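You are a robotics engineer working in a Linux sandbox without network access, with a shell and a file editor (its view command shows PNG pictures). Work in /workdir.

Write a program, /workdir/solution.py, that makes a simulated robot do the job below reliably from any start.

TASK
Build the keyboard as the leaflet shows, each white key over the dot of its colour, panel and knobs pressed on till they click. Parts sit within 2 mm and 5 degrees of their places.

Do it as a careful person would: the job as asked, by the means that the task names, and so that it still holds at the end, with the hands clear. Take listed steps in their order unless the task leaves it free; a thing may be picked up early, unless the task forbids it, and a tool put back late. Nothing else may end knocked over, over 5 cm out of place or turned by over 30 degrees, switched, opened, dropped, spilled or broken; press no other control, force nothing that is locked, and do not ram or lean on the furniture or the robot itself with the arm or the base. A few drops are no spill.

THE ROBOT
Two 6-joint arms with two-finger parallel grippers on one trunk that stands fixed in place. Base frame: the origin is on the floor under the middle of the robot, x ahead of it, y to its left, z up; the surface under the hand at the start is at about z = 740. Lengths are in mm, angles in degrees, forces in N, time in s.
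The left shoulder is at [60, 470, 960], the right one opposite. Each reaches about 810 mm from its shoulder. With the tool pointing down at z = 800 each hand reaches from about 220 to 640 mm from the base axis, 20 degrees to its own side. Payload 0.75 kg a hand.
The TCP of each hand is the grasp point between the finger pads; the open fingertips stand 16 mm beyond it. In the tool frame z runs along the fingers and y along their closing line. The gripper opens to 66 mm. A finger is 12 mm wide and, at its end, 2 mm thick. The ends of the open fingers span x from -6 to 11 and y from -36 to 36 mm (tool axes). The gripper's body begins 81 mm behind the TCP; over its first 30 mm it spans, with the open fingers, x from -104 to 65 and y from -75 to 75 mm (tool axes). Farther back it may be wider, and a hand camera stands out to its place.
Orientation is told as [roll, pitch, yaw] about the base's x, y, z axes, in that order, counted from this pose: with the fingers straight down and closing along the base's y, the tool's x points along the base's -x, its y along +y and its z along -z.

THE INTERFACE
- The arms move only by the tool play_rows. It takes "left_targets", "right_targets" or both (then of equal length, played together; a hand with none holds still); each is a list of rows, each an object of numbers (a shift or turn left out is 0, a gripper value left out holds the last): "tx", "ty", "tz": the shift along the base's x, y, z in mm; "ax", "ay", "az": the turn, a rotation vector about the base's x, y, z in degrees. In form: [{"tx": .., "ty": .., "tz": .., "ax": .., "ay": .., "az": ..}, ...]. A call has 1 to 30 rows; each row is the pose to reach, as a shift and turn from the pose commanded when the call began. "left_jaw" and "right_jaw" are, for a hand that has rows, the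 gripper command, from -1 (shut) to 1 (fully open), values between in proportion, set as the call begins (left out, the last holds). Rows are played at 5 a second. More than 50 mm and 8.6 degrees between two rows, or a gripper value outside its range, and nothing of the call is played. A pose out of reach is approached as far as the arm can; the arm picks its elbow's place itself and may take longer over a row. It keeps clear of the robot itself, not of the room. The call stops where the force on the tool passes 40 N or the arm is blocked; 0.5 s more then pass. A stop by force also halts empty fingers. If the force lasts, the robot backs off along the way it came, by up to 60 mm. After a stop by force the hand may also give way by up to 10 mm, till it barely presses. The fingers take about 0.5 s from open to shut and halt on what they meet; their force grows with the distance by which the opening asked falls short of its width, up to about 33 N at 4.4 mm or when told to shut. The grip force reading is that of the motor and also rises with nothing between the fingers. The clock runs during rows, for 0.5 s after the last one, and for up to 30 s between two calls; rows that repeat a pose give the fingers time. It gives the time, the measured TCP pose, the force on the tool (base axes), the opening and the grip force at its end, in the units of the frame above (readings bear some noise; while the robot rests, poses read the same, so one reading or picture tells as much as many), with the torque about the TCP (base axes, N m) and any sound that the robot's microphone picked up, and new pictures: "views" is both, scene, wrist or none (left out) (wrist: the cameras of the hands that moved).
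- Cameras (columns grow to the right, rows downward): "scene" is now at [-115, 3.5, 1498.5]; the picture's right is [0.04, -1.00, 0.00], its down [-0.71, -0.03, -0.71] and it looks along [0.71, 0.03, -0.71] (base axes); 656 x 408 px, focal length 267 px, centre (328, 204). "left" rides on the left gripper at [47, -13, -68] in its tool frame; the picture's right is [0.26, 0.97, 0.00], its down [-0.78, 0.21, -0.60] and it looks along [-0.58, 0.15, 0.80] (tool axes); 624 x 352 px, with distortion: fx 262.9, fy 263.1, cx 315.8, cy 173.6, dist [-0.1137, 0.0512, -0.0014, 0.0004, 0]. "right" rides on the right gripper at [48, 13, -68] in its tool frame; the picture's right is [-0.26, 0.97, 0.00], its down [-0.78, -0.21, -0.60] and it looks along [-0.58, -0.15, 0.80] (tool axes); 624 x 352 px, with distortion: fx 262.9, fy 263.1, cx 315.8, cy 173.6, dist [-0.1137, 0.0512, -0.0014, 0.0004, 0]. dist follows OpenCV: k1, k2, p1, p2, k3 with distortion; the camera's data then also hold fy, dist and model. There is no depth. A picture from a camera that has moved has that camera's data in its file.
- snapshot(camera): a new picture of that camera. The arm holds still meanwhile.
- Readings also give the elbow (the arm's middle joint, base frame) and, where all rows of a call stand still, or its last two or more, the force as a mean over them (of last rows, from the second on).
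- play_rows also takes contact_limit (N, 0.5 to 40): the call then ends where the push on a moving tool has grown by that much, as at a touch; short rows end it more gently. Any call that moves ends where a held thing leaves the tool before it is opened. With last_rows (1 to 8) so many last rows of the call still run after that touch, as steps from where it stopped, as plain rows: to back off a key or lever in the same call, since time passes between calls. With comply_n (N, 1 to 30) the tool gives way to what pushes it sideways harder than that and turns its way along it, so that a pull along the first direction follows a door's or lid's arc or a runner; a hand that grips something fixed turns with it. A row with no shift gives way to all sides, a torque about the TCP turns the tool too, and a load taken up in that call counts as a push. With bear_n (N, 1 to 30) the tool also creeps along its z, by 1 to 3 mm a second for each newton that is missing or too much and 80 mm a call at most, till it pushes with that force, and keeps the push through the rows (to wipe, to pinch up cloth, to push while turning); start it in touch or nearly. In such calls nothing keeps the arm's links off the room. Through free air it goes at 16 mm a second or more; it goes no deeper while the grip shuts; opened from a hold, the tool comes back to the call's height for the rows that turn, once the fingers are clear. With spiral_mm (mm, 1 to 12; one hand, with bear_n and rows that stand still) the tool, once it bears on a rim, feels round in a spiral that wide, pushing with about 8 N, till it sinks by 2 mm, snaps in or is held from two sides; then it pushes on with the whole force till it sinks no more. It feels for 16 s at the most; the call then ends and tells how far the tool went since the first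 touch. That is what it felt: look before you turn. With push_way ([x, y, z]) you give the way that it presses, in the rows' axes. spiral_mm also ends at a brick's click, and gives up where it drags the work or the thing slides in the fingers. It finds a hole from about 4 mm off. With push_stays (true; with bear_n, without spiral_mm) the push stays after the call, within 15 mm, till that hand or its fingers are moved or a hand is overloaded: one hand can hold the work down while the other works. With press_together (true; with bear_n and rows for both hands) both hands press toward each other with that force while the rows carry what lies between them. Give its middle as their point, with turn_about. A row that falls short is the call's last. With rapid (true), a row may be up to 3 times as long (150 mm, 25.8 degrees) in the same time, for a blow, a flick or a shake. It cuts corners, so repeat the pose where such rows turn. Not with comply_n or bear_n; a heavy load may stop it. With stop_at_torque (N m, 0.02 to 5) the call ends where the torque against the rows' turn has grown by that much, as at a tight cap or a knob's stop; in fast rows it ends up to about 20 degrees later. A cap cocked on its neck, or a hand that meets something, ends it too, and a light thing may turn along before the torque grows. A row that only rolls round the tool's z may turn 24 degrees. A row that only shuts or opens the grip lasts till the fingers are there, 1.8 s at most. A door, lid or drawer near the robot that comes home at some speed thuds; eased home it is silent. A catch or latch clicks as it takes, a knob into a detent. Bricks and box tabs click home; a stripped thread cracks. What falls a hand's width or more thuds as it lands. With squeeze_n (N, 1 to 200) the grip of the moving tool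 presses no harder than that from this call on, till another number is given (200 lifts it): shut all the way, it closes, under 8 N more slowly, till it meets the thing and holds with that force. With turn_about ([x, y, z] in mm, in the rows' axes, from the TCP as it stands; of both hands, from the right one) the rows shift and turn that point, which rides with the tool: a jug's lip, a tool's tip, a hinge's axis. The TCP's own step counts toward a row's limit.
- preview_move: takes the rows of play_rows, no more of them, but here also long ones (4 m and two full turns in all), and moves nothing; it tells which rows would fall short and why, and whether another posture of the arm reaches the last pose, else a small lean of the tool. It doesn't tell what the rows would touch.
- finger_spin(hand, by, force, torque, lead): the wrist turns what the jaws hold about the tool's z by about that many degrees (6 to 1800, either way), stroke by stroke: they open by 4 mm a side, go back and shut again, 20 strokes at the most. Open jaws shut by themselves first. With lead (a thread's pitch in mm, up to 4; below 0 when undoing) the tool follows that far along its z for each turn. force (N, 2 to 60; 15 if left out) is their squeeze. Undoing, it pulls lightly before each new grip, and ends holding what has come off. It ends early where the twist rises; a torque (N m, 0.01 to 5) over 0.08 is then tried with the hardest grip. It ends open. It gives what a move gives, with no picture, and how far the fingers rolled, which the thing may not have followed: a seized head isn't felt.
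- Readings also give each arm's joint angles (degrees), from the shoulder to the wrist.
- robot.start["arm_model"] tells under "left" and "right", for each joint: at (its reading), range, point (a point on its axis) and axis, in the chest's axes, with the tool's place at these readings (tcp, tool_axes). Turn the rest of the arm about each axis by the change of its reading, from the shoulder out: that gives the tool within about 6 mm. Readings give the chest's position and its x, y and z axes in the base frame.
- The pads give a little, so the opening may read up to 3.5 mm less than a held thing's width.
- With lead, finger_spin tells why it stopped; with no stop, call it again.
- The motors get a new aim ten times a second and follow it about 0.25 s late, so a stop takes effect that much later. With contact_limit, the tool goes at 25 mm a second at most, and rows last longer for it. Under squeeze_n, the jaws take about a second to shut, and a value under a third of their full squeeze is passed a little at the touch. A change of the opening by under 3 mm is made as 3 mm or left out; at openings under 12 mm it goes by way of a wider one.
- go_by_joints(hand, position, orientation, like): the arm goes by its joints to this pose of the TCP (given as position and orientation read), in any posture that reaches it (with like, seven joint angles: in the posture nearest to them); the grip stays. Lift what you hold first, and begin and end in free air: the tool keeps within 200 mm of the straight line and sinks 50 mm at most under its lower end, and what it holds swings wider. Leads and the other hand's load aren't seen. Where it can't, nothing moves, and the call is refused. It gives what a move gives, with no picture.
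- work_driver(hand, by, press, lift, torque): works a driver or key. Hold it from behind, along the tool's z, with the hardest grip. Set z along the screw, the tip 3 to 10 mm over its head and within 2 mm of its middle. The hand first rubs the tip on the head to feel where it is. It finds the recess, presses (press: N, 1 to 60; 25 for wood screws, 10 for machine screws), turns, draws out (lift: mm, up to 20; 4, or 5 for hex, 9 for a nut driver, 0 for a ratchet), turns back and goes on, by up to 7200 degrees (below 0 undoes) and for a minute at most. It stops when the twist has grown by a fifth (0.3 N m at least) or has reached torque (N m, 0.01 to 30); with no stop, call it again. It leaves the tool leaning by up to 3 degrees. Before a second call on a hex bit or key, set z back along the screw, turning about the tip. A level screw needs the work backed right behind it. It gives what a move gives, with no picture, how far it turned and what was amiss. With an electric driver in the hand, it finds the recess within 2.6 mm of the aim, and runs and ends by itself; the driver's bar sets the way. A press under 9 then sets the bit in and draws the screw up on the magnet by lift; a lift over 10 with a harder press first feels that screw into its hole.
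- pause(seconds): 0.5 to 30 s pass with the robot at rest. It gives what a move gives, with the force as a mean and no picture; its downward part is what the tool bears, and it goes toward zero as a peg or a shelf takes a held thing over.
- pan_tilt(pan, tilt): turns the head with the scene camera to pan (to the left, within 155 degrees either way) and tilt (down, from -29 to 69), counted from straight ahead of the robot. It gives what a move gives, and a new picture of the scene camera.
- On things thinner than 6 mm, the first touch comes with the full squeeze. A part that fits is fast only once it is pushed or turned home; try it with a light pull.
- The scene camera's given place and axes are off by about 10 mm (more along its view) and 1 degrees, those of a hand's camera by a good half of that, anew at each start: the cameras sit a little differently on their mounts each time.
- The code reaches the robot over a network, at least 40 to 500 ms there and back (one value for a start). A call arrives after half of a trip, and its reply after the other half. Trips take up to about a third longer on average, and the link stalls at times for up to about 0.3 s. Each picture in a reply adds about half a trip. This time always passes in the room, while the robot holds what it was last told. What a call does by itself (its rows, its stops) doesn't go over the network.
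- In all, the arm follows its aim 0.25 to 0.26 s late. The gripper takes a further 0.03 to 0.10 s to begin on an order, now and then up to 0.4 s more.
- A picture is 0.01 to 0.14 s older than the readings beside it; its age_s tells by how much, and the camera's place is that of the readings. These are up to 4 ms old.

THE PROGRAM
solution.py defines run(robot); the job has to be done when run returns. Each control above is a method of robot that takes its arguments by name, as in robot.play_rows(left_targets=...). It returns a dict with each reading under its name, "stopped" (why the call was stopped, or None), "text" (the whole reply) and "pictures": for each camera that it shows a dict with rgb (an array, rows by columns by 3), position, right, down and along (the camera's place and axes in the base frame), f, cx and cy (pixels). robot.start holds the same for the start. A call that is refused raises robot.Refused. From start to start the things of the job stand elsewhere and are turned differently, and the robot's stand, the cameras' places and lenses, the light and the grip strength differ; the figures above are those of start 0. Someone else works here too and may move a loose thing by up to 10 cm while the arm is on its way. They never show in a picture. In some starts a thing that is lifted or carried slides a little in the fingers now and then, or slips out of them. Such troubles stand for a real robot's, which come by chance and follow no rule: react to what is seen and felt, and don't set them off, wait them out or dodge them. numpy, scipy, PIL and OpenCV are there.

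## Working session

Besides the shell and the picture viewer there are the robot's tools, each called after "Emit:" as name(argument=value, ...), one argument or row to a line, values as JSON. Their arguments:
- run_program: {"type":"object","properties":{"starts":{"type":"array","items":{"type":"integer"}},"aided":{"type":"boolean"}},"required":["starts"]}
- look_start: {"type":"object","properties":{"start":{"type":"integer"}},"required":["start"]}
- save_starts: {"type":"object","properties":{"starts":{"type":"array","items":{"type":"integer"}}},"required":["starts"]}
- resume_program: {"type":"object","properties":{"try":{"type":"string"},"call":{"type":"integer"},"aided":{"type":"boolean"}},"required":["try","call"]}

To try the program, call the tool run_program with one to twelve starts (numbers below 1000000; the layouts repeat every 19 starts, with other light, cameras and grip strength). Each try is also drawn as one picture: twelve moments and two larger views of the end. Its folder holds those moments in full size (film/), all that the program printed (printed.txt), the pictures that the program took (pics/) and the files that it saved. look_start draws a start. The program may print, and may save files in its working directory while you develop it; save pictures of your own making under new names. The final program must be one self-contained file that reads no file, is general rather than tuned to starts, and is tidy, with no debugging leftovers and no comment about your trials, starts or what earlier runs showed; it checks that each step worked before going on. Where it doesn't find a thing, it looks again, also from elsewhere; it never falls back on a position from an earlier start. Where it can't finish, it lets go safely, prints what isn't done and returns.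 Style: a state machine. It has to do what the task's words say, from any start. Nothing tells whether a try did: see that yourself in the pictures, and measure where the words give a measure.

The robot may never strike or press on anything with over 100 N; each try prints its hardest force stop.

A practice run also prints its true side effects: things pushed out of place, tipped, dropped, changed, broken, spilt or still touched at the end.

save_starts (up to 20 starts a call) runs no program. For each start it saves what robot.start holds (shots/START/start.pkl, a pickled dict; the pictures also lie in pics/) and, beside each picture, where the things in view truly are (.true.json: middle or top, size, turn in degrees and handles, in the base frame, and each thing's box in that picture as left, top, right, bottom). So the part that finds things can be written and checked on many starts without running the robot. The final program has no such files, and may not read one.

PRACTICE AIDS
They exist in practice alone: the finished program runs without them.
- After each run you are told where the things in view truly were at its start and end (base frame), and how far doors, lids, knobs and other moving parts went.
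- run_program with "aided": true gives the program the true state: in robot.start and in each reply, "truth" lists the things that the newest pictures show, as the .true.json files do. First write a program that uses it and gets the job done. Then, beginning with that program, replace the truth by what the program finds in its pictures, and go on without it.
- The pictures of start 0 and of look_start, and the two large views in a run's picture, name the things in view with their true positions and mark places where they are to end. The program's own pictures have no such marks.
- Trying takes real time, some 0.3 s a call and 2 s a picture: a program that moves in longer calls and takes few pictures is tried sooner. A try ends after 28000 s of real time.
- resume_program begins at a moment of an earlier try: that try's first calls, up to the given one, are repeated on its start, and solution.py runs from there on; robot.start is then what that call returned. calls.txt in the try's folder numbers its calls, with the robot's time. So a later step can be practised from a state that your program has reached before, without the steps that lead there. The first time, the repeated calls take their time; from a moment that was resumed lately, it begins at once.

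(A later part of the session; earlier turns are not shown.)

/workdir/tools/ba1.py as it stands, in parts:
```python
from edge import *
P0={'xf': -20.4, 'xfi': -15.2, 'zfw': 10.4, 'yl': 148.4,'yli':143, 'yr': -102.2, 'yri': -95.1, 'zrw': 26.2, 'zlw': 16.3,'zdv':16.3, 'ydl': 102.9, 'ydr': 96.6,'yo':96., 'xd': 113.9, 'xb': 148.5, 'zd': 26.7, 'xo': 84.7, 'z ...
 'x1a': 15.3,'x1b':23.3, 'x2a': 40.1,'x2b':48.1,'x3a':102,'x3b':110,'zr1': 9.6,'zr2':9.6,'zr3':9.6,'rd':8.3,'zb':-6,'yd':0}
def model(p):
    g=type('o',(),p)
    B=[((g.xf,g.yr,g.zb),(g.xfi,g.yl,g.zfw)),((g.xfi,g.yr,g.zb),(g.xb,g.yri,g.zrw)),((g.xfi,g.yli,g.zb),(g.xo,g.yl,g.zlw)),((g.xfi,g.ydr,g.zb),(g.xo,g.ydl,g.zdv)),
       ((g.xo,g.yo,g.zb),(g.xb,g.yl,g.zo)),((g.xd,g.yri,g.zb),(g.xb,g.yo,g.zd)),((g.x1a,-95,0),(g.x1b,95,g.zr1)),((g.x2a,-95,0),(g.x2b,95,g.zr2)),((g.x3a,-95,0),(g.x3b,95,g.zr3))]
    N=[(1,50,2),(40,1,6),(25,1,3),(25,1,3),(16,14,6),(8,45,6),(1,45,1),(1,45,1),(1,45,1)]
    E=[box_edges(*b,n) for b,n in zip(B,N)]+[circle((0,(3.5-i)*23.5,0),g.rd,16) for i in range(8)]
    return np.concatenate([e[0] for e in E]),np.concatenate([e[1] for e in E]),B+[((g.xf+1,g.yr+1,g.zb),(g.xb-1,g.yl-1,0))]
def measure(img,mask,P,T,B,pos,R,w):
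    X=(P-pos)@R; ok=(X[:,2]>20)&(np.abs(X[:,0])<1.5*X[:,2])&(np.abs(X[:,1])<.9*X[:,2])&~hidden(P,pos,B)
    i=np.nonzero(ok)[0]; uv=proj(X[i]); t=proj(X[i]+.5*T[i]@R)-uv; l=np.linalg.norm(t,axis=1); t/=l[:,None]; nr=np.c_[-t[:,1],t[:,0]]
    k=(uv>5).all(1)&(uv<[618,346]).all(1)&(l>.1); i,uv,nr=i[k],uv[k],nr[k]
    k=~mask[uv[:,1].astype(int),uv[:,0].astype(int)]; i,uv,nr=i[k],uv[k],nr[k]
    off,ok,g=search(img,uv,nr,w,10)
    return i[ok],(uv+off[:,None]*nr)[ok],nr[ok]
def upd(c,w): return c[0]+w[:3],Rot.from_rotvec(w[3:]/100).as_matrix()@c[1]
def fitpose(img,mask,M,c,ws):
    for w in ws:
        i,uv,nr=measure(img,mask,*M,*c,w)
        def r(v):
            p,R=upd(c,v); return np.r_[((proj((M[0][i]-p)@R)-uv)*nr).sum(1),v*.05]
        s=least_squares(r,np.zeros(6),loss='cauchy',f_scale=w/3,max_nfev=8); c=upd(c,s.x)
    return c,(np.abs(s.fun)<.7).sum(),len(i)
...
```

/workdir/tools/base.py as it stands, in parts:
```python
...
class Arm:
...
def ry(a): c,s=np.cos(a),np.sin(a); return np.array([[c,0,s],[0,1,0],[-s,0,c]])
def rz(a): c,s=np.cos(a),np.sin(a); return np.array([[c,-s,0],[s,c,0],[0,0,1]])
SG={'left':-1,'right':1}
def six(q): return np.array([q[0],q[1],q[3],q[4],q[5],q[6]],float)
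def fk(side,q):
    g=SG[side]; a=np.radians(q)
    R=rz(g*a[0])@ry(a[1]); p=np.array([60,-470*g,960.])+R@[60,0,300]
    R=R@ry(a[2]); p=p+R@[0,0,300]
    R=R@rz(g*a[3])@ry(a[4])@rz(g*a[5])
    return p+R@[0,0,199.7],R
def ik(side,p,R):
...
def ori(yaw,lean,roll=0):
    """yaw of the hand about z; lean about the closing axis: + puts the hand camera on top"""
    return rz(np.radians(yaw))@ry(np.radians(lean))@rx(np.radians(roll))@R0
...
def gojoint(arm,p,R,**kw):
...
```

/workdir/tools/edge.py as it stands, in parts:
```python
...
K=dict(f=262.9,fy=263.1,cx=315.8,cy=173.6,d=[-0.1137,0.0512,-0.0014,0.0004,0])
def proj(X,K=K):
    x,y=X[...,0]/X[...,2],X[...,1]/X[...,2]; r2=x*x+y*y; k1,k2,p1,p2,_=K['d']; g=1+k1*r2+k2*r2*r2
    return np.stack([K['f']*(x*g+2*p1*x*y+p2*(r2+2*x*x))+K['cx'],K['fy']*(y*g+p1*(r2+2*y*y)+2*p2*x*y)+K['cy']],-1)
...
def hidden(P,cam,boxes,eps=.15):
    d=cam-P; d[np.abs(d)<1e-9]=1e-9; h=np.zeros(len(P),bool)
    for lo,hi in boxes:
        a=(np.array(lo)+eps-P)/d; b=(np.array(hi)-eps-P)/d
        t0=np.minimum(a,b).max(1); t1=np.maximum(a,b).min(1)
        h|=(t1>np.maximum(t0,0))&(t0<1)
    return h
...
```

```bash
cd /workdir; cat > tools/ba2.py <<'E'
from ba1 import *
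import edge
from scipy.sparse import lil_matrix
L=pickle.load(open('runs/006_start0/log.pkl','rb'))
cams,mask=pickle.load(open('v/cams0.pkl','rb'))
V=[r['pictures']['right'] for r in L[:23]]; ims=[v['rgb'].astype(np.float32) for v in V]
names=list(P0); p=np.array(list(P0.values()),float); rng=np.random.default_rng(1)
Kv=np.zeros(6)
def KK(k): return dict(f=262.9+k[0],fy=263.1+k[0]+k[1],cx=315.8+k[2],cy=173.6+k[3],d=[-0.1137+k[4]/100,0.0512+k[5]/100,-0.0014,0.0004,0])
FREE=len(sys.argv)>1
for it,w in enumerate([5,4,3,3,2.5,2,2,2]):
    M=model(dict(zip(names,p)))
    if it in (2,4):
        for j in range(len(V)):
            best=fitpose(ims[j],mask,M,cams[j],[3,2.5])
            for k in range(12):
                o=fitpose(ims[j],mask,M,upd(cams[j],rng.normal(size=6)*[5,5,3,2,2,1]),[10,6,4,2.5])
                if o[1]>best[1]: best=o
            cams[j]=best[0]
    O=[measure(im,mask,*M,*c,w) for im,c in zip(ims,cams)]
    n=len(names)+6
    def res(v):
        P=model(dict(zip(names,p+v[:n-6])))[0]; k=Kv+v[n-6:n]; out=[v[:n-6]*.1,k*(.01 if FREE else 1e3)]
        for j,(i,uv,nr) in enumerate(O):
            pos,R=upd(cams[j],v[n+6*j:n+6*j+6]); out.append(((proj((P[i]-pos)@R,KK(k))-uv)*nr).sum(1))
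        return np.concatenate(out)
    m=n+sum(len(o[0]) for o in O); v=np.zeros(n+6*len(V))
    for k in range(4):
        r=res(v); J=np.zeros((m,len(v)))
        for a in range(n): e=v.copy(); e[a]+=1e-3; J[:,a]=(res(e)-r)/1e-3
        for a in range(6):
            e=v.copy(); e[n+a::6]+=1e-3; d=(res(e)-r)/1e-3; o=n
            for j in range(len(V)): J[o:o+len(O[j][0]),n+6*j+a]=d[o:o+len(O[j][0])]; o+=len(O[j][0])
        W=1/(1+(r/(w/5))**2); W[:n]=1
        v-=np.linalg.solve(J.T@(J*W[:,None])+1e-3*np.eye(len(v)),J.T@(W*r))
    p+=v[:n-6]; Kv+=v[n-6:n]; edge.K.update(KK(Kv)); cams=[upd(c,v[n+6*j:n+6*j+6]) for j,c in enumerate(cams)]
    r=res(v); print(it,np.median(np.abs(r)),np.mean(np.abs(r)<.7),np.round(Kv,2))
print({k:round(float(x),2) for k,x in zip(names,p)})
o=n
for j in range(len(V)):
    rr=r[o:o+len(O[j][0])]; o+=len(rr); c=cams[j]; v=V[j]
    print(j,len(rr),round(np.mean(np.abs(rr)<.7),2),np.round(c[0]+[410,-130,755]-v['position'],1),np.round(Rot.from_matrix(c[1]@np.c_[v['right'],v['down'],v['along']].T).as_rotvec(degrees=True),1))
pickle.dump((cams,mask,dict(zip(names,p))),open('v/cams1%s.pkl'%('f' if FREE else ''),'wb'))
E
time python3 tools/ba2.py;  python3 tools/ba2.py free | head -9
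```

```text
0 0.8569803311401543 0.4530229699623569 [-0. -0. -0.  0. -0. -0.]
1 0.4461730730697122 0.5964038296878649 [ 0. -0.  0. -0. -0. -0.]
2 0.23022746391405732 0.7652509080127492 [ 0. -0. -0. -0. -0. -0.]
3 0.19840400475285913 0.7971915747241726 [-0. -0. -0.  0. -0.  0.]
4 0.20888743023529024 0.8087197030351554 [-0. -0. -0.  0. -0. -0.]
5 0.15391748443326198 0.8661964735516373 [-0. -0.  0.  0. -0. -0.]
6 0.1448573582577905 0.868555924027736 [-0. -0.  0.  0. -0. -0.]
7 0.14080843211599042 0.8714988454974401 [-0. -0.  0.  0. -0. -0.]
{'xf': -21.47, 'xfi': -16.55, 'zfw': 11.47, 'yl': 150.35, 'yli': 144.9, 'yr': -103.82, 'yri': -96.81, 'zrw': 27.46, 'zlw': 15.15, 'zdv': 19.38, 'ydl': 102.1, 'ydr': 95.86, 'yo': 96.25, 'xd': 113.85, 'xb': 149.57, 'zd': 27.4, 'xo': 84.36, 'zo': 27.45, 'x1a': 15.55, 'x1b': 23.46, 'x2a': 39.8, 'x2b': 47.68, 'x3a': 104.38, 'x3b': 113.24, 'zr1': 9.64, 'zr2': 9.62, 'zr3': 2.69, 'rd': 7.42, 'zb': 0.0, 'yd': 0.0}
0 556 0.92 [21.2  8.2 -4.7] [ 1.7  1.9 -4.3]
1 500 0.88 [20.7  7.7 -5.6] [ 1.5  1.6 -4.3]
2 367 0.93 [21.2  6.8 -6.2] [ 2.   1.3 -4.5]
3 516 0.79 [21.9  8.3 -5.9] [ 2.1  1.7 -4.3]
4 510 0.81 [15.6  7.3 -6.6] [ 1.4  2.1 -4.5]
5 528 0.9 [11.7  4.  -7.6] [ 0.8  1.7 -4.3]
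6 323 0.89 [12.8  4.6 -6.7] [ 0.9  2.3 -4.1]
7 525 0.86 [ 12.9  -4.2 -10.1] [ 1.   0.7 -4.3]
8 471 0.88 [17.8 -8.  -9.9] [ 1.7  0.5 -4.5]
9 424 0.92 [ 18.2  -8.2 -10.2] [ 1.7  0.6 -4.7]
10 383 0.87 [17.4 -5.5 -9.4] [ 0.8  0.9 -4.2]
11 314 0.9 [ 19.5  -9.7 -10. ] [ 1.9  0.3 -4.8]
12 417 0.88 [ 18.4  -9.4 -10.3] [ 1.8  0.2 -4.9]
13 306 0.92 [ 19.7  -8.3 -10.5] [ 2.   0.5 -4.5]
14 315 0.86 [ 19.3  -8.6 -10.6] [ 1.8  0.5 -4.7]
15 283 0.69 [ 20.3  -9.3 -10.1] [ 2.5  0.4 -4.6]
16 247 0.91 [ 20.3  -9.7 -10.7] [ 2.2  0.3 -4.6]
17 509 0.93 [22.5 -8.1 -9.1] [ 2.4  1.  -4.5]
18 476 0.86 [25.5 -7.1 -8.1] [ 2.5  1.5 -4.6]
19 608 0.81 [26.  -2.4 -5.8] [ 2.   1.3 -4.3]
20 302 0.94 [27.2 -0.3 -5.3] [ 1.9  1.9 -4.2]
21 585 0.88 [25.  -1.1 -6.6] [ 1.5  0.5 -3.6]
22 460 0.84 [24.9  3.6 -5.9] [ 1.9  0.9 -4. ]
0 0.8686469234114963 0.44641622493662136 [ 0.53 -1.21  0.52  2.69  0.01 -0.17]
1 0.44120142004412505 0.6023738872403561 [ 2.43 -1.31  0.81  3.6  -0.16 -0.08]
2 0.23143135186804192 0.7620578778135049 [ 0.02 -0.24  0.28  0.24 -0.15 -0.07]
3 0.20227835221492044 0.8054855298981547 [-1.98 -0.27  0.46 -0.23 -0.01 -0.13]
4 0.20843904749273356 0.8112103029416069 [-0.24 -0.52  0.1   1.14 -0.1  -0.01]
5 0.15907529757472685 0.8641475027859387 [-1.09 -0.49  0.36  0.56 -0.05 -0.05]
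6 0.1464848510352401 0.8707551951343132 [-1.19 -0.48  0.32  0.49 -0.02 -0.07]
7 0.14378220553894888 0.8732451267548732 [-1.14 -0.44  0.28  0.53 -0.   -0.09]
{'xf': -21.39, 'xfi': -16.48, 'zfw': 11.73, 'yl': 150.24, 'yli': 144.83, 'yr': -103.74, 'yri': -96.73, 'zrw': 27.62, 'zlw': 15.25, 'zdv': 19.45, 'ydl': 101.96, 'ydr': 95.73, 'yo': 96.1, 'xd': 113.82, 'xb': 149.57, 'zd': 27.47, 'xo': 84.35, 'zo': 27.55, 'x1a': 15.58, 'x1b': 23.48, 'x2a': 39.81, 'x2b': 47.69, 'x3a': 104.38, 'x3b': 113.28, 'zr1': 9.79, 'zr2': 9.71, 'zr3': 2.63, 'rd': 7.42, 'zb': 0.07, 'yd': 0.0}
real	0m25.947s
user	0m29.358s
sys	0m0.216s
```

```bash
cd /workdir; cat > tools/rect.py <<'E'
from ba1 import *
L=pickle.load(open('runs/006_start0/log.pkl','rb'))
cams,mask,PP=pickle.load(open('v/cams1.pkl','rb'))
V=[r['pictures']['right'] for r in L[:23]]; ims=[v['rgb'].astype(np.float32) for v in V]
def warp(j,G,B=None):
    pos,R=cams[j]; X=(G-pos)@R; uv=proj(X).astype(np.float32)
    im=cv2.remap(ims[j],uv[...,0],uv[...,1],cv2.INTER_CUBIC); m=cv2.remap((~mask).astype(np.uint8),uv[...,0],uv[...,1],cv2.INTER_NEAREST)>0
    m&=(X[...,2]>10)&(np.abs(X[...,0])<1.6*X[...,2])
    if B: m&=~hidden(G.reshape(-1,3),pos,B).reshape(m.shape)
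    return im,m
def grid(o,a,b,na,nb):
    return np.array(o,float)+np.arange(nb)[:,None,None]*np.array(b)+np.arange(na)[None,:,None]*np.array(a)
def comp(G,js=None,B=None):
    S=0;W=1e-6
    for j in (js or range(len(V))):
        im,m=warp(j,G,B); w=m/np.linalg.norm(G-cams[j][0],axis=-1)**2*1e4; S=S+im*w[...,None]; W=W+w
    return S/W[...,None]
def gam(a,g=.6): return np.clip((np.clip(a,0,255)/255)**g*255,0,255).astype(np.uint8)[...,::-1]
E
cat > tools/t.py <<'E'
from rect import *
B=model(PP)[2][:6]
out=[]
for x0 in (19.5,43.7,108):
  for z in (10,14,18,20,22):
    im=gam(comp(grid((x0+7,100,z),(0,-.125,0),(-.125,0,0),1600,112),B=B)).copy()
    cv2.putText(im,f'x{x0} z{z}',(5,15),0,.6,(255,255,255),1)
    for y in range(-100,101,10): cv2.line(im,((100-y)*8,104),((100-y)*8,112),(255,255,255),1)
    out.append(im)
cv2.imwrite('v/a.png',np.vstack(out))
E
python3 tools/t.py
```

```text
(no output)
```

View /workdir/v/a.png

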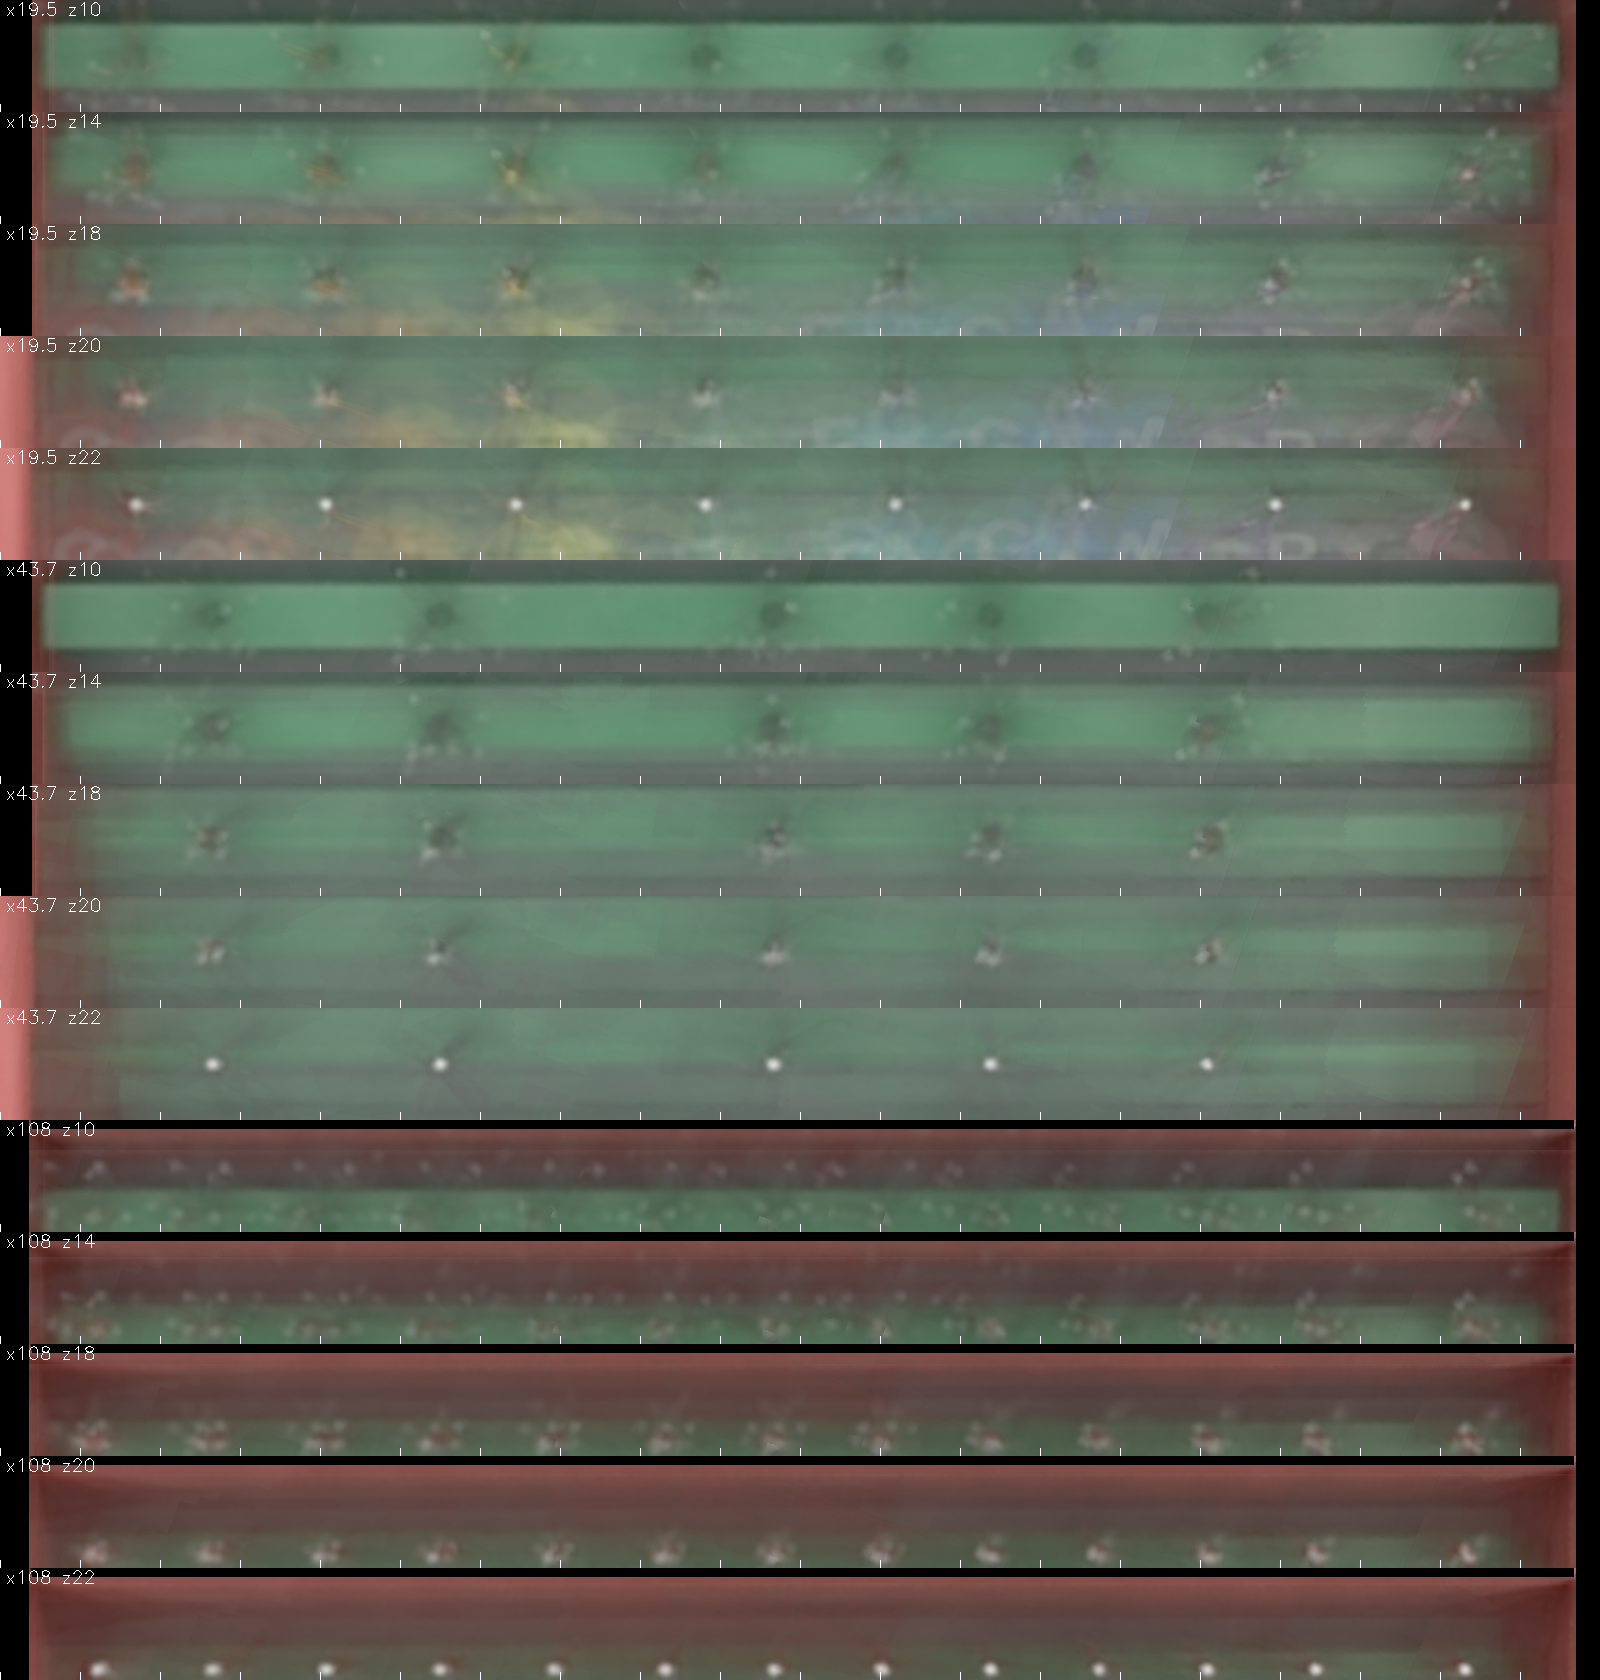

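```bash
cd /workdir; python3 - <<'E'
import re
s=open('tools/ba1.py').read()
s=s.replace("'x3a':102,'x3b':110,'zr1': 9.6,'zr2':9.6,'zr3':9.6,'rd':8.3,'zb':-6,'yd':0}","'x3a':98.6,'x3b':106.4,'zr1': 9.6,'zr2':9.6,'zr3':9.6,'rd':7.4,'zb':-4,'yra':94,'yrb':-94}")
s=s.replace("(g.x1a,-95,0),(g.x1b,95,g.zr1)),((g.x2a,-95,0),(g.x2b,95,g.zr2)),((g.x3a,-95,0),(g.x3b,95,g.zr3))","(g.x1a,g.yrb,0),(g.x1b,g.yra,g.zr1)),((g.x2a,g.yrb,0),(g.x2b,g.yra,g.zr2)),((g.x3a,g.yrb,0),(g.x3b,g.yra,g.zr3))")
s=s.replace("'zlw': 16.3,'zdv':16.3","'zlw': 15.2,'zdv':19.3").replace("'yli':143","'yli':144").replace("'xf': -20.4, 'xfi': -15.2, 'zfw': 10.4","'xf': -21.2, 'xfi': -16.3, 'zfw': 11.4")
open('tools/ba1.py','w').write(s)
s=open('tools/ba2.py').read()
s=s.replace("cams,mask=pickle.load(open('v/cams0.pkl','rb'))","cams,mask,_=pickle.load(open('v/cams1.pkl','rb')); cams=[(c[0]*.99,c[1]) for c in cams]").replace("[5,4,3,3,2.5,2,2,2]","[3,3,2.5,2.5,2,2,2,2]").replace("if it in (2,4)","if it in (3,)").replace("'v/cams1%s.pkl'","'v/cams2%s.pkl'")
open('tools/ba2.py','w').write(s)
E
python3 tools/ba2.py | sed -n '8,9p'; sed -i 's/cams1.pkl/cams2.pkl/' tools/rect.py
cat > tools/t.py <<'E'
from rect import *
B=model(PP)[2][:6]
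from scipy.ndimage import gaussian_filter
def peak(x,y,zs,r=2.5,sig=.4):
    best=None
    for z in zs:
        G=grid((x+r,y+r,z),(0,-.1,0),(-.1,0,0),int(20*r),int(20*r)); im=gaussian_filter(comp(G,B=B).min(2),sig*10); k=np.unravel_index(im.argmax(),im.shape)
        if best is None or im[k]>best[0]: best=(im[k],G[k])
    return np.round(best[1],2)
zs=np.arange(20.5,23,.25)
for y in (3.5-np.arange(8))*23.5: print(peak(19.3,y,zs),end=' ')
print()
for y in (72.8,44.5,3.3,-23.6,-50.4): print(peak(43.3,y,zs),end=' ')
print()
for y in (86.7,72.8,58.7,44.5,30.3,16.7,3.2,-10.1,-23.6,-37,-50.4,-63.8,-82.3): print(peak(102.4,y,zs),end=' ')
print()
rows=[]
def tile(x,y,z,r=8,n=160):
    im=gam(comp(grid((x+r,y+r,z),(0,-2*r/n,0),(-2*r/n,0,0),n,n),B=B)).copy(); cv2.putText(im,f'{x},{y},{z}',(2,12),0,.4,(0,255,255),1)
    for k in range(-r,r+1,2):
        c=int((k+r)*n/2/r); cv2.line(im,(c,n-(8 if k else 16)),(c,n),(255,255,255)); cv2.line(im,(0,c),(8 if k else 16,c),(255,255,255))
    return im
for x,y,zz in [(128,60,(27,30,33,35,37,40,43,45,47,49)),(128,0,(27,30,33,35,37,40,43,45,47,49)),(128,-60,(27,30,33,35,37,40,43,45,47,49)),(73,86,(0,1,2,3,4,5,6,7,8,9)),(73,-86,(0,1,2,3,4,5,6,7,8,9))]:
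    rows.append(np.hstack([tile(x,y,z) for z in zz]))
rows.append(np.hstack([tile(33,122,z,20,320) for z in (0,20,24,28,32)]))
rows.append(np.hstack([tile(33,122,z,20,320) for z in (16,18,22,26,30)]))
cv2.imwrite('v/a.png',np.vstack(rows))
E
python3 tools/t.py
```

```text
7 0.12176066768744478 0.9170676478913105 [-0. -0. -0.  0. -0. -0.]
{'xf': -20.54, 'xfi': -15.68, 'zfw': 11.39, 'yl': 148.85, 'yli': 143.48, 'yr': -102.74, 'yri': -95.77, 'zrw': 27.08, 'zlw': 15.04, 'zdv': 23.29, 'ydl': 101.72, 'ydr': 95.75, 'yo': 95.45, 'xd': 113.36, 'xb': 148.73, 'zd': 27.07, 'xo': 84.14, 'zo': 27.2, 'x1a': 16.08, 'x1b': 23.9, 'x2a': 40.07, 'x2b': 47.87, 'x3a': 97.99, 'x3b': 105.84, 'zr1': 9.62, 'zr2': 9.6, 'zr3': 9.64, 'rd': 7.42, 'zb': 0.03, 'yra': 93.98, 'yrb': -93.79}
[19.9  82.15 21.75] [20.   58.75 21.75] [20.   35.25 21.75] [19.9  11.85 21.75] [ 20.   -11.65  22.  ] [ 20.   -35.15  22.  ] [ 19.9  -58.65  21.75] [ 19.9  -82.15  21.75] 
[44.  72.8 22. ] [44.  44.6 22. ] [43.9   3.4  21.75] [ 44.  -23.4  22. ] [ 43.9 -50.1  22. ] 
[101.9   86.9   21.75] [101.9  72.8  22. ] [101.9   58.8   21.75] [101.9   44.7   21.75] [101.9   30.6   21.75] [101.9   16.8   21.75] [101.9    3.4   21.75] [101.9 -10.   22. ] [101.9 -23.4  22. ] [101.9 -36.9  22. ] [101.8 -50.3  22. ] [101.9 -63.7  22. ] [101.9  -82.2   21.75] 
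```

View /workdir/v/a.png

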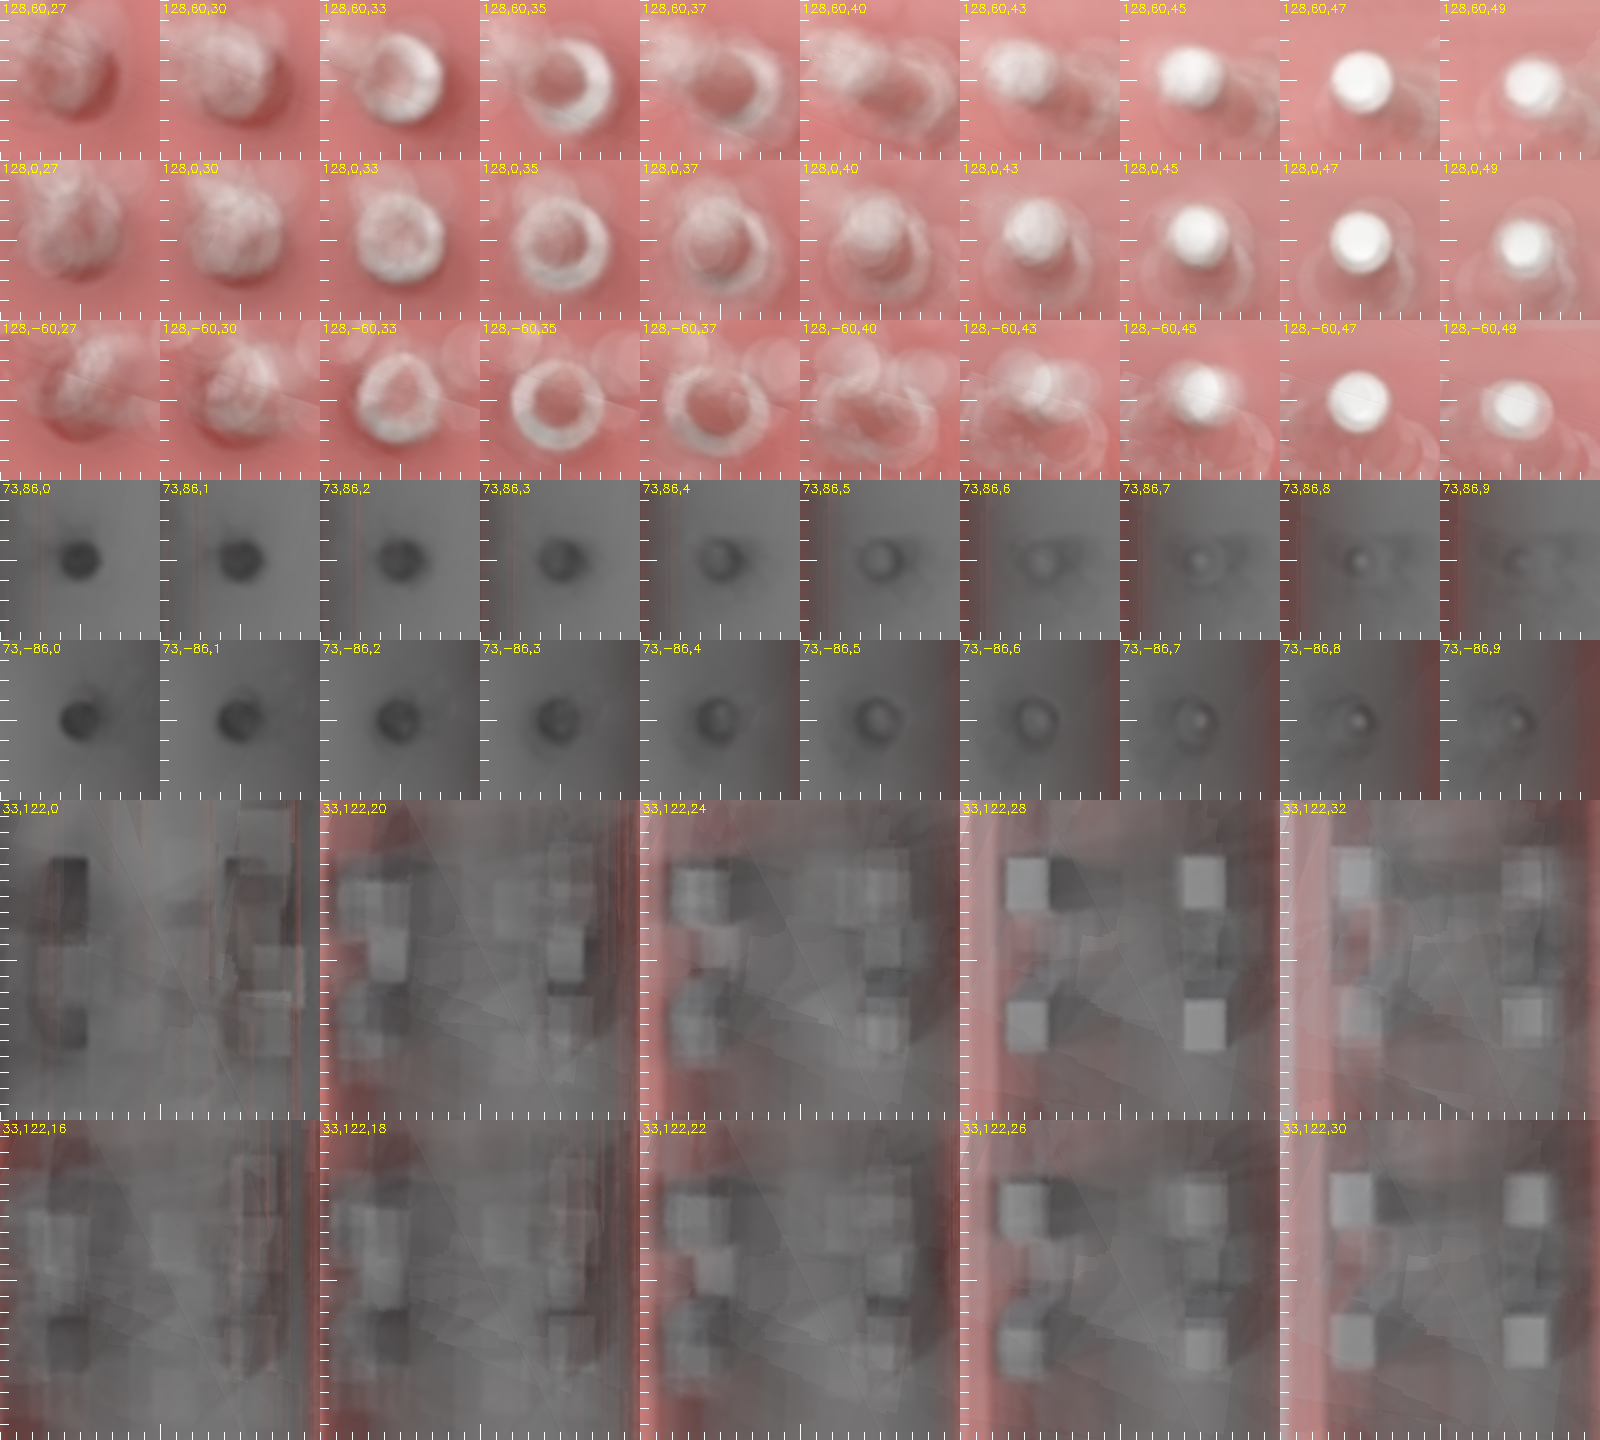

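```bash
cd /workdir; cat > tools/kin0.py <<'E'
from edge import *
L=pickle.load(open('runs/006_start0/log.pkl','rb'))
cams,mask,PP=pickle.load(open('v/cams2.pkl','rb'))
side='right'
CP=np.array([47.,12.5,-68]); CR=np.array([[-0.254,0.9672,0],[-0.777,-0.204,-0.5955],[-0.576,-0.151,0.8033]]).T
u,_,vt=np.linalg.svd(CR); CR=u@vt
def frames(side,q):
    g=SG[side]; a=np.radians(q); F=[]
    R=rz(g*a[0]); p=np.array([60,-470*g,960.]); F.append((p,g*R[:,2]))
    F.append((p,R[:,1])); R=R@ry(a[1]); p=p+R@[60,0,300]; F.append((p,R[:,1]))
    R=R@ry(a[2]); F.append((p,g*R[:,2])); p=p+R@[0,0,300]; R=R@rz(g*a[3]); F.append((p,R[:,1])); R=R@ry(a[4]); F.append((p,g*R[:,2])); R=R@rz(g*a[5])
    return F,p+R@[0,0,199.7],R
def grav(side,q):
    F,p,R=frames(side,q); e,w=F[2][0],F[4][0]; s=F[1][0]
    ms=[(1,.8,s+(e-s)*.7),(2,.32,e+(w-e)*.35),(3,.41,e+(w-e)*.85),(4,.11,w+R[:,2]*45),(5,.59,w+R[:,2]*105-R[:,0]*12)]
    return np.array([sum(np.cross((c-F[j][0])/1000,[0,0,-9.81*m])@F[j][1] for k,m,c in ms if k>=j) for j in range(6)])
def refine(side,r):
    q=six(r[side+'_joint angles']); return q
if __name__=='__main__':
    Q=np.array([six(r[side+'_joint angles']) for r in L[:23]]); G=np.array([grav(side,q) for q in Q])
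    Qc=np.array([ik(side,*r['cmd']) for r in L[:23]])
    np.set_printoptions(linewidth=200,suppress=True,precision=2)
    def run(flex,back):
        def res(v,pr=True):
            out=[]
            for j in range(23):
                q=Q[j]+v[:6]+(v[18:24]*G[j] if flex else 0)+(v[24:30]*np.tanh(G[j]/.03) if back else 0)
                p,R=fk(side,q); p0,R0_=fk(side,Q[j]); c=L[j]['pictures'][side]
                cp=R0_.T@(c['position']-p0); cR=R0_.T@np.c_[c['right'],c['down'],c['along']]
                pc=p+R@(cp+v[6:9]); Rc=R@Rot.from_rotvec(v[9:12],degrees=True).as_matrix()@cR
                W=rz(np.radians(v[15])); pm=W@cams[j][0]+[410,-130,753]+v[12:15]; Rm=W@cams[j][1]
                out.append(np.r_[pm-pc,Rot.from_matrix(Rm@Rc.T).as_rotvec(degrees=True)*3])
            return np.r_[np.ravel(out),v*np.r_[[.1]*6,[.05]*3,[.3]*3,.01,.01,.1,.1,1,1,[.1]*12]]
        s=least_squares(res,np.zeros(30),loss='soft_l1'); r=s.fun[:138].reshape(-1,6)
        print('flex',flex,'back',back,'rms',r.std(0)); print('off',s.x[:6],'cam',s.x[6:12],'case',s.x[12:16],'flex',s.x[18:24],'back',s.x[24:])
        return r
    run(0,0); run(1,0); r=run(1,1)
    for j in range(23): print(r[j],G[j],Q[j]-Qc[j])
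E
python3 tools/kin0.py
```

```text
flex 0 back 0 rms [0.2  0.33 0.19 0.23 0.22 0.1 ]
off [-0.73 -0.12 -0.02  1.79  0.13  2.74] cam [-2.6   2.98  4.8  -0.83  0.49  0.25] case [-16.92  -2.75   6.88  -0.12] flex [0. 0. 0. 0. 0. 0.] back [0. 0. 0. 0. 0. 0.]
flex 1 back 0 rms [0.2  0.33 0.19 0.22 0.22 0.09]
off [-0.73 -0.11 -0.03  1.81  0.15  2.75] cam [-2.58  2.97  4.66 -0.83  0.48  0.25] case [-16.96  -2.72   7.08  -0.12] flex [-0.   -0.    0.   -0.18 -0.14  0.17] back [0. 0. 0. 0. 0. 0.]
flex 1 back 1 rms [0.21 0.32 0.19 0.23 0.21 0.09]
off [-0.73 -0.05 -0.01  1.8   0.14  2.75] cam [-2.59  2.97  4.66 -0.83  0.48  0.25] case [-16.97  -2.71   7.02  -0.12] flex [-0.   -0.   -0.   -0.35 -0.1   0.01] back [-0.   -0.05 -0.01  0.03 -0.01  0.18]
[ 0.19  0.04  0.54 -0.18  0.22 -0.03] [ 0.    7.25  3.22  0.05  0.04 -0.  ] [-0.   -0.51  0.77 -0.2  -0.05  0.1 ]
[ 0.08  0.11 -0.02 -0.08 -0.02 -0.05] [ 0.    7.9   3.17 -0.03 -0.03  0.  ] [-0.03 -1.01  1.66 -0.34 -1.04 -0.01]
[-0.09 -0.19  0.12  0.03 -0.25 -0.03] [ 0.    7.52  3.05  0.04  0.03 -0.  ] [-0.04  1.19  0.68  0.    0.02 -0.04]
[-0.2   0.03  0.27 -0.09 -0.03  0.02] [ 0.    7.79  3.19  0.13  0.09 -0.  ] [-0.12 -0.91  1.92  0.04 -0.45  0.03]
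[ 0.1  -0.35 -0.02  0.11  0.14  0.09] [ 0.    6.99  3.01 -0.01  0.05  0.  ] [-0.08  1.43  0.41  0.6  -0.43 -0.58]
[ 0.03  0.06 -0.19  0.26 -0.27  0.02] [ 0.    7.36  3.14 -0.06  0.03  0.  ] [-0.31 -0.04 -0.04  1.1   1.09 -0.51]
[-0.14  0.58 -0.08 -0.26 -0.06 -0.17] [ 0.    7.89  3.2  -0.15  0.06  0.  ] [-0.56 -0.16  0.49  1.11  1.41 -0.98]
[ 0.1  -0.35 -0.4   0.35  0.11  0.03] [ 0.    7.95  3.24  0.14 -0.04  0.  ] [-0.36  1.69 -0.5   1.19  1.46 -0.75]
[-0.39 -0.09  0.06  0.02 -0.27  0.08] [0.   7.31 3.22 0.17 0.09 0.  ] [-0.08  2.79 -2.03  1.57  3.03 -1.34]
[ 0.11 -0.17  0.02  0.01  0.08 -0.05] [0.   7.14 3.06 0.17 0.07 0.  ] [-0.38  1.06 -1.72  2.3   2.81 -2.47]
[ 0.52  0.31 -0.29  0.    0.34  0.15] [0.   8.05 3.23 0.03 0.01 0.  ] [ 0.08  0.51 -1.06 -0.14  2.64  0.03]
[ 0.3   0.3   0.22 -0.29  0.11 -0.13] [ 0.    6.61  2.73  0.19 -0.02  0.  ] [-0.1   1.92 -1.31  4.06  1.82 -4.26]
[-0.01  0.27 -0.13 -0.09 -0.02 -0.09] [ 0.    5.92  2.52  0.19 -0.08  0.  ] [-0.44  1.63 -1.12  3.85  0.64 -4.14]
[-0.34 -0.04  0.13 -0.18 -0.27 -0.03] [0.   7.68 3.11 0.25 0.03 0.  ] [-0.26  0.04 -0.55  2.27  1.68 -2.12]
[-0.06 -0.26 -0.12 -0.01 -0.18 -0.06] [ 0.    7.2   2.86  0.24 -0.04  0.  ] [-0.38  2.11 -1.4   3.11  1.37 -3.49]
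[ 0.02 -0.78 -0.06  0.55 -0.13  0.09] [0.   7.73 3.09 0.24 0.03 0.  ] [-0.28 -0.19 -0.32  2.36  1.86 -2.64]
[-0.17  0.03 -0.19 -0.23 -0.22  0.01] [ 0.    7.43  2.9   0.25 -0.05  0.  ] [ 0.22  2.47 -1.41  3.45  1.52 -3.56]
[ 0.11  0.43  0.06 -0.26  0.   -0.06] [0.   5.93 3.18 0.16 0.14 0.  ] [ 0.42  2.18 -1.55  3.6   2.49 -3.44]
[ 0.04 -0.2  -0.12  0.13  0.03 -0.16] [ 0.    6.81  3.17 -0.05  0.28  0.  ] [ 0.42 -0.33 -0.21 -3.61  1.89  3.52]
[ 0.07 -0.6   0.02  0.29  0.1  -0.14] [ 0.    7.91  3.32 -0.11  0.07 -0.  ] [ 0.16 -0.28  0.56 -1.45  0.42  1.36]
[-0.32  0.37  0.1  -0.47 -0.63 -0.03] [ 0.    8.22  3.32 -0.21  0.11  0.  ] [ 0.19 -0.42 -0.07 -2.15  0.46  2.08]
[ 0.22  0.21 -0.02  0.05  0.2  -0.15] [ 0.    9.04  3.35  0.06 -0.06 -0.  ] [ 0.16  0.47 -0.75 -1.    1.38  0.36]
[-0.16  0.17  0.07 -0.17 -0.04  0.07] [ 0.    8.62  3.29  0.08 -0.03 -0.  ] [ 0.07  2.14  0.36 -1.    0.    0.47]
```

```bash
cd /workdir; cat tools/base.py > solution.py; cat >> solution.py <<'E'
def run(robot):
    A=Arm(robot,'right'); side='right'; log=[]
    p=np.array([480,-130,860.]); R=ori(180,35)
    gojoint(A,p,R); q0=ik(side,p,R)
    def cmd(qs,tag):
        P=[fk(side,q) for q in qs]
        rows=[dict(zip(('tx','ty','tz','ax','ay','az'),map(float,np.r_[a-A.cp,Rot.from_matrix(b@A.cR.T).as_rotvec(degrees=True)]))) for a,b in P]
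        r=robot.play_rows(right_targets=rows); A.cp,A.cR=P[-1]
        log.append((tag,qs[-1],{k:v for k,v in r.items() if k.startswith('right') or k in('t','stopped')}))
    for j in range(6):
        st=.4 if j<3 else .7
        for k in [1,2,3,4,5,6,7,8,7,6,5,4,3,2,1,0,-1,-2,-3,-4,-5,-6,-7,-8,-7,-6,-5,-4,-3,-2,-1,0]:
            cmd([q0+np.eye(6)[j]*st*k],j)
    cmd([q0+[3,3,3,5,5,5]],6); cmd([q0],6)
    for k in range(12): cmd([q0]*(1 if k<6 else 20),6)
    cmd([q0-[3,3,3,5,5,5]],7); cmd([q0],7)
    for k in range(12): cmd([q0]*(1 if k<6 else 20),7)
    pickle.dump((q0,log),open('log.pkl','wb'))
E
```

```text
(no output)
```

Emit:
run_program(
  starts=[0],
  aided=true,
)

```text
start 0: the program crashed; ended at 203 s after 195 calls; force stops 0; side effects: none; picture: runs/007_start0/film.png
truly, at the start (base frame, mm): red dot piano key middle [355.0, 170.0, 757.0], turned -93.0 degrees; black piano key middle [487.0, 55.0, 762.0], turned -88.0 degrees; orange dot piano key middle [312.0, -494.0, 755.0], turned 165.0 degrees; black piano key middle [487.0, 98.0, 762.0], turned -92.0 degrees; yellow dot piano key middle [583.0, -58.0, 757.0], turned -178.0 degrees; green dot piano key middle [450.0, -325.0, 757.0], turned 174.0 degrees; black piano key middle [356.0, 261.0, 762.0], turned -55.0 degrees; teal dot piano key middle [470.0, 326.0, 748.0], turned -6.0 degrees; black piano key middle [498.0, 225.0, 762.0], turned -110.0 degrees; blue dot piano key middle [438.0, -526.0, 748.0], turned -85.0 degrees; black piano key middle [338.0, 332.0, 753.0], turned 62.0 degrees; purple dot piano key middle [337.0, 104.0, 757.0], turned -85.0 degrees; pink dot piano key middle [355.0, -280.0, 757.0], turned -89.0 degrees; contact strip middle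 [580.0, -360.0, 761.0], turned -90.0 degrees; modulation wheel middle [495.0, -430.0, 771.0], turned -90.0 degrees; control panel middle [577.0, 140.0, 761.0], turned -90.0 degrees
truly, at the end (base frame, mm): red dot piano key middle [355.0, 170.0, 757.0], turned -93.0 degrees; black piano key middle [487.0, 55.0, 762.0], turned -88.0 degrees; orange dot piano key middle [312.0, -494.0, 755.0], turned 165.0 degrees; black piano key middle [487.0, 98.0, 762.0], turned -92.0 degrees; yellow dot piano key middle [583.0, -58.0, 757.0], turned -178.0 degrees; green dot piano key middle [450.0, -325.0, 757.0], turned 174.0 degrees; black piano key middle [356.0, 261.0, 762.0], turned -55.0 degrees; teal dot piano key middle [470.0, 326.0, 748.0], turned -6.0 degrees; black piano key middle [498.0, 225.0, 762.0], turned -110.0 degrees; blue dot piano key middle [438.0, -526.0, 748.0], turned -85.0 degrees; black piano key middle [338.0, 332.0, 753.0], turned 62.0 degrees; purple dot piano key middle [337.0, 104.0, 757.0], turned -85.0 degrees; pink dot piano key middle [355.0, -280.0, 757.0], turned -89.0 degrees; modulation wheel middle [495.0, -430.0, 771.0], turned -90.0 degrees; control panel middle [577.0, 140.0, 761.0], turned -90.0 degrees; ribbed knob middle [530.0, -304.0, 757.0], turned 107.0 degrees
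Traceback (most recent call last):
  File "solution.py", line 96, in run
    cmd([q0+[3,3,3,5,5,5]],6); cmd([q0],6)
    ~~~^^^^^^^^^^^^^^^^^^^^^^
  File "solution.py", line 90, in cmd
    r=robot.play_rows(right_targets=rows); A.cp,A.cR=P[-1]
Refused: row 1 steps farther than a row can; nothing moved
```

```bash
cd /workdir; python3 - <<'E'
import sys; sys.path.insert(0,'tools')
from base import *
np.set_printoptions(linewidth=220,suppress=True,precision=2)
q0,log=pickle.load(open('runs/007_start0/log.pkl','rb')); print(q0)
for j in range(6):
    l=[x for x in log if x[0]==j]
    print(j,'cmd ',' '.join('%5.1f'%(x[1][j]-q0[j]) for x in l)); print(j,'read',' '.join('%5.1f'%(six(x[2]['right_joint angles'])[j]-q0[j]) for x in l))
    print('   others',six(l[0][2]['right_joint angles'])-q0,six(l[-1][2]['right_joint angles'])-q0)
for x in log:
    if x[0]>=6: print(x[2]['t'],x[1]-q0,six(x[2]['right_joint angles'])-q0,x[2]['right_position'],x[2]['right_contact_force'])
E
```

```text
Traceback (most recent call last):
  File "<stdin>", line 4, in <module>
FileNotFoundError: [Errno 2] No such file or directory: 'runs/007_start0/log.pkl'
```

```bash
cd /workdir; cat tools/base.py > solution.py; cat >> solution.py <<'E'
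def run(robot):
    log=[]; sides=('right','left')
    A={s:Arm(robot,s) for s in sides}; q0={}
    for s,p in zip(sides,([480,-200,860.],[480,200,860.])):
        R=ori(180,35); gojoint(A[s],np.array(p),R); q0[s]=ik(s,p,R)
    def cmd(ds,tag):
        kw={}
        for s in sides:
            P=[fk(s,q0[s]+d) for d in ds]; a0=A[s]
            kw[s+'_targets']=[dict(zip(('tx','ty','tz','ax','ay','az'),map(float,np.r_[a-a0.cp,Rot.from_matrix(b@a0.cR.T).as_rotvec(degrees=True)]))) for a,b in P]
            a0.cp,a0.cR=P[-1]
        r=robot.play_rows(**kw)
        log.append((tag,ds[-1],{k:v for k,v in r.items() if k not in('pictures','truth')}))
    st=np.array([.3,-.3,.5,.6,-.6,.6])
    try:
        for k in [2,4,6,8,7,6,5,4,3,2,1,0,-1,-2,-3,-4,-6,-8,-7,-6,-5,-4,-3,-2,-1,0,1,2,3,4]: cmd([st*k],0)
        for k in range(6): cmd([st*4]*(1 if k<3 else 15),1)
        cmd([st*k for k in (2,0,-2,-4)],2)
        for k in range(4): cmd([st*-4]*(1 if k<3 else 15),2)
    finally:
        pickle.dump((q0,log),open('log.pkl','wb'))
E
```

```text
(no output)
```

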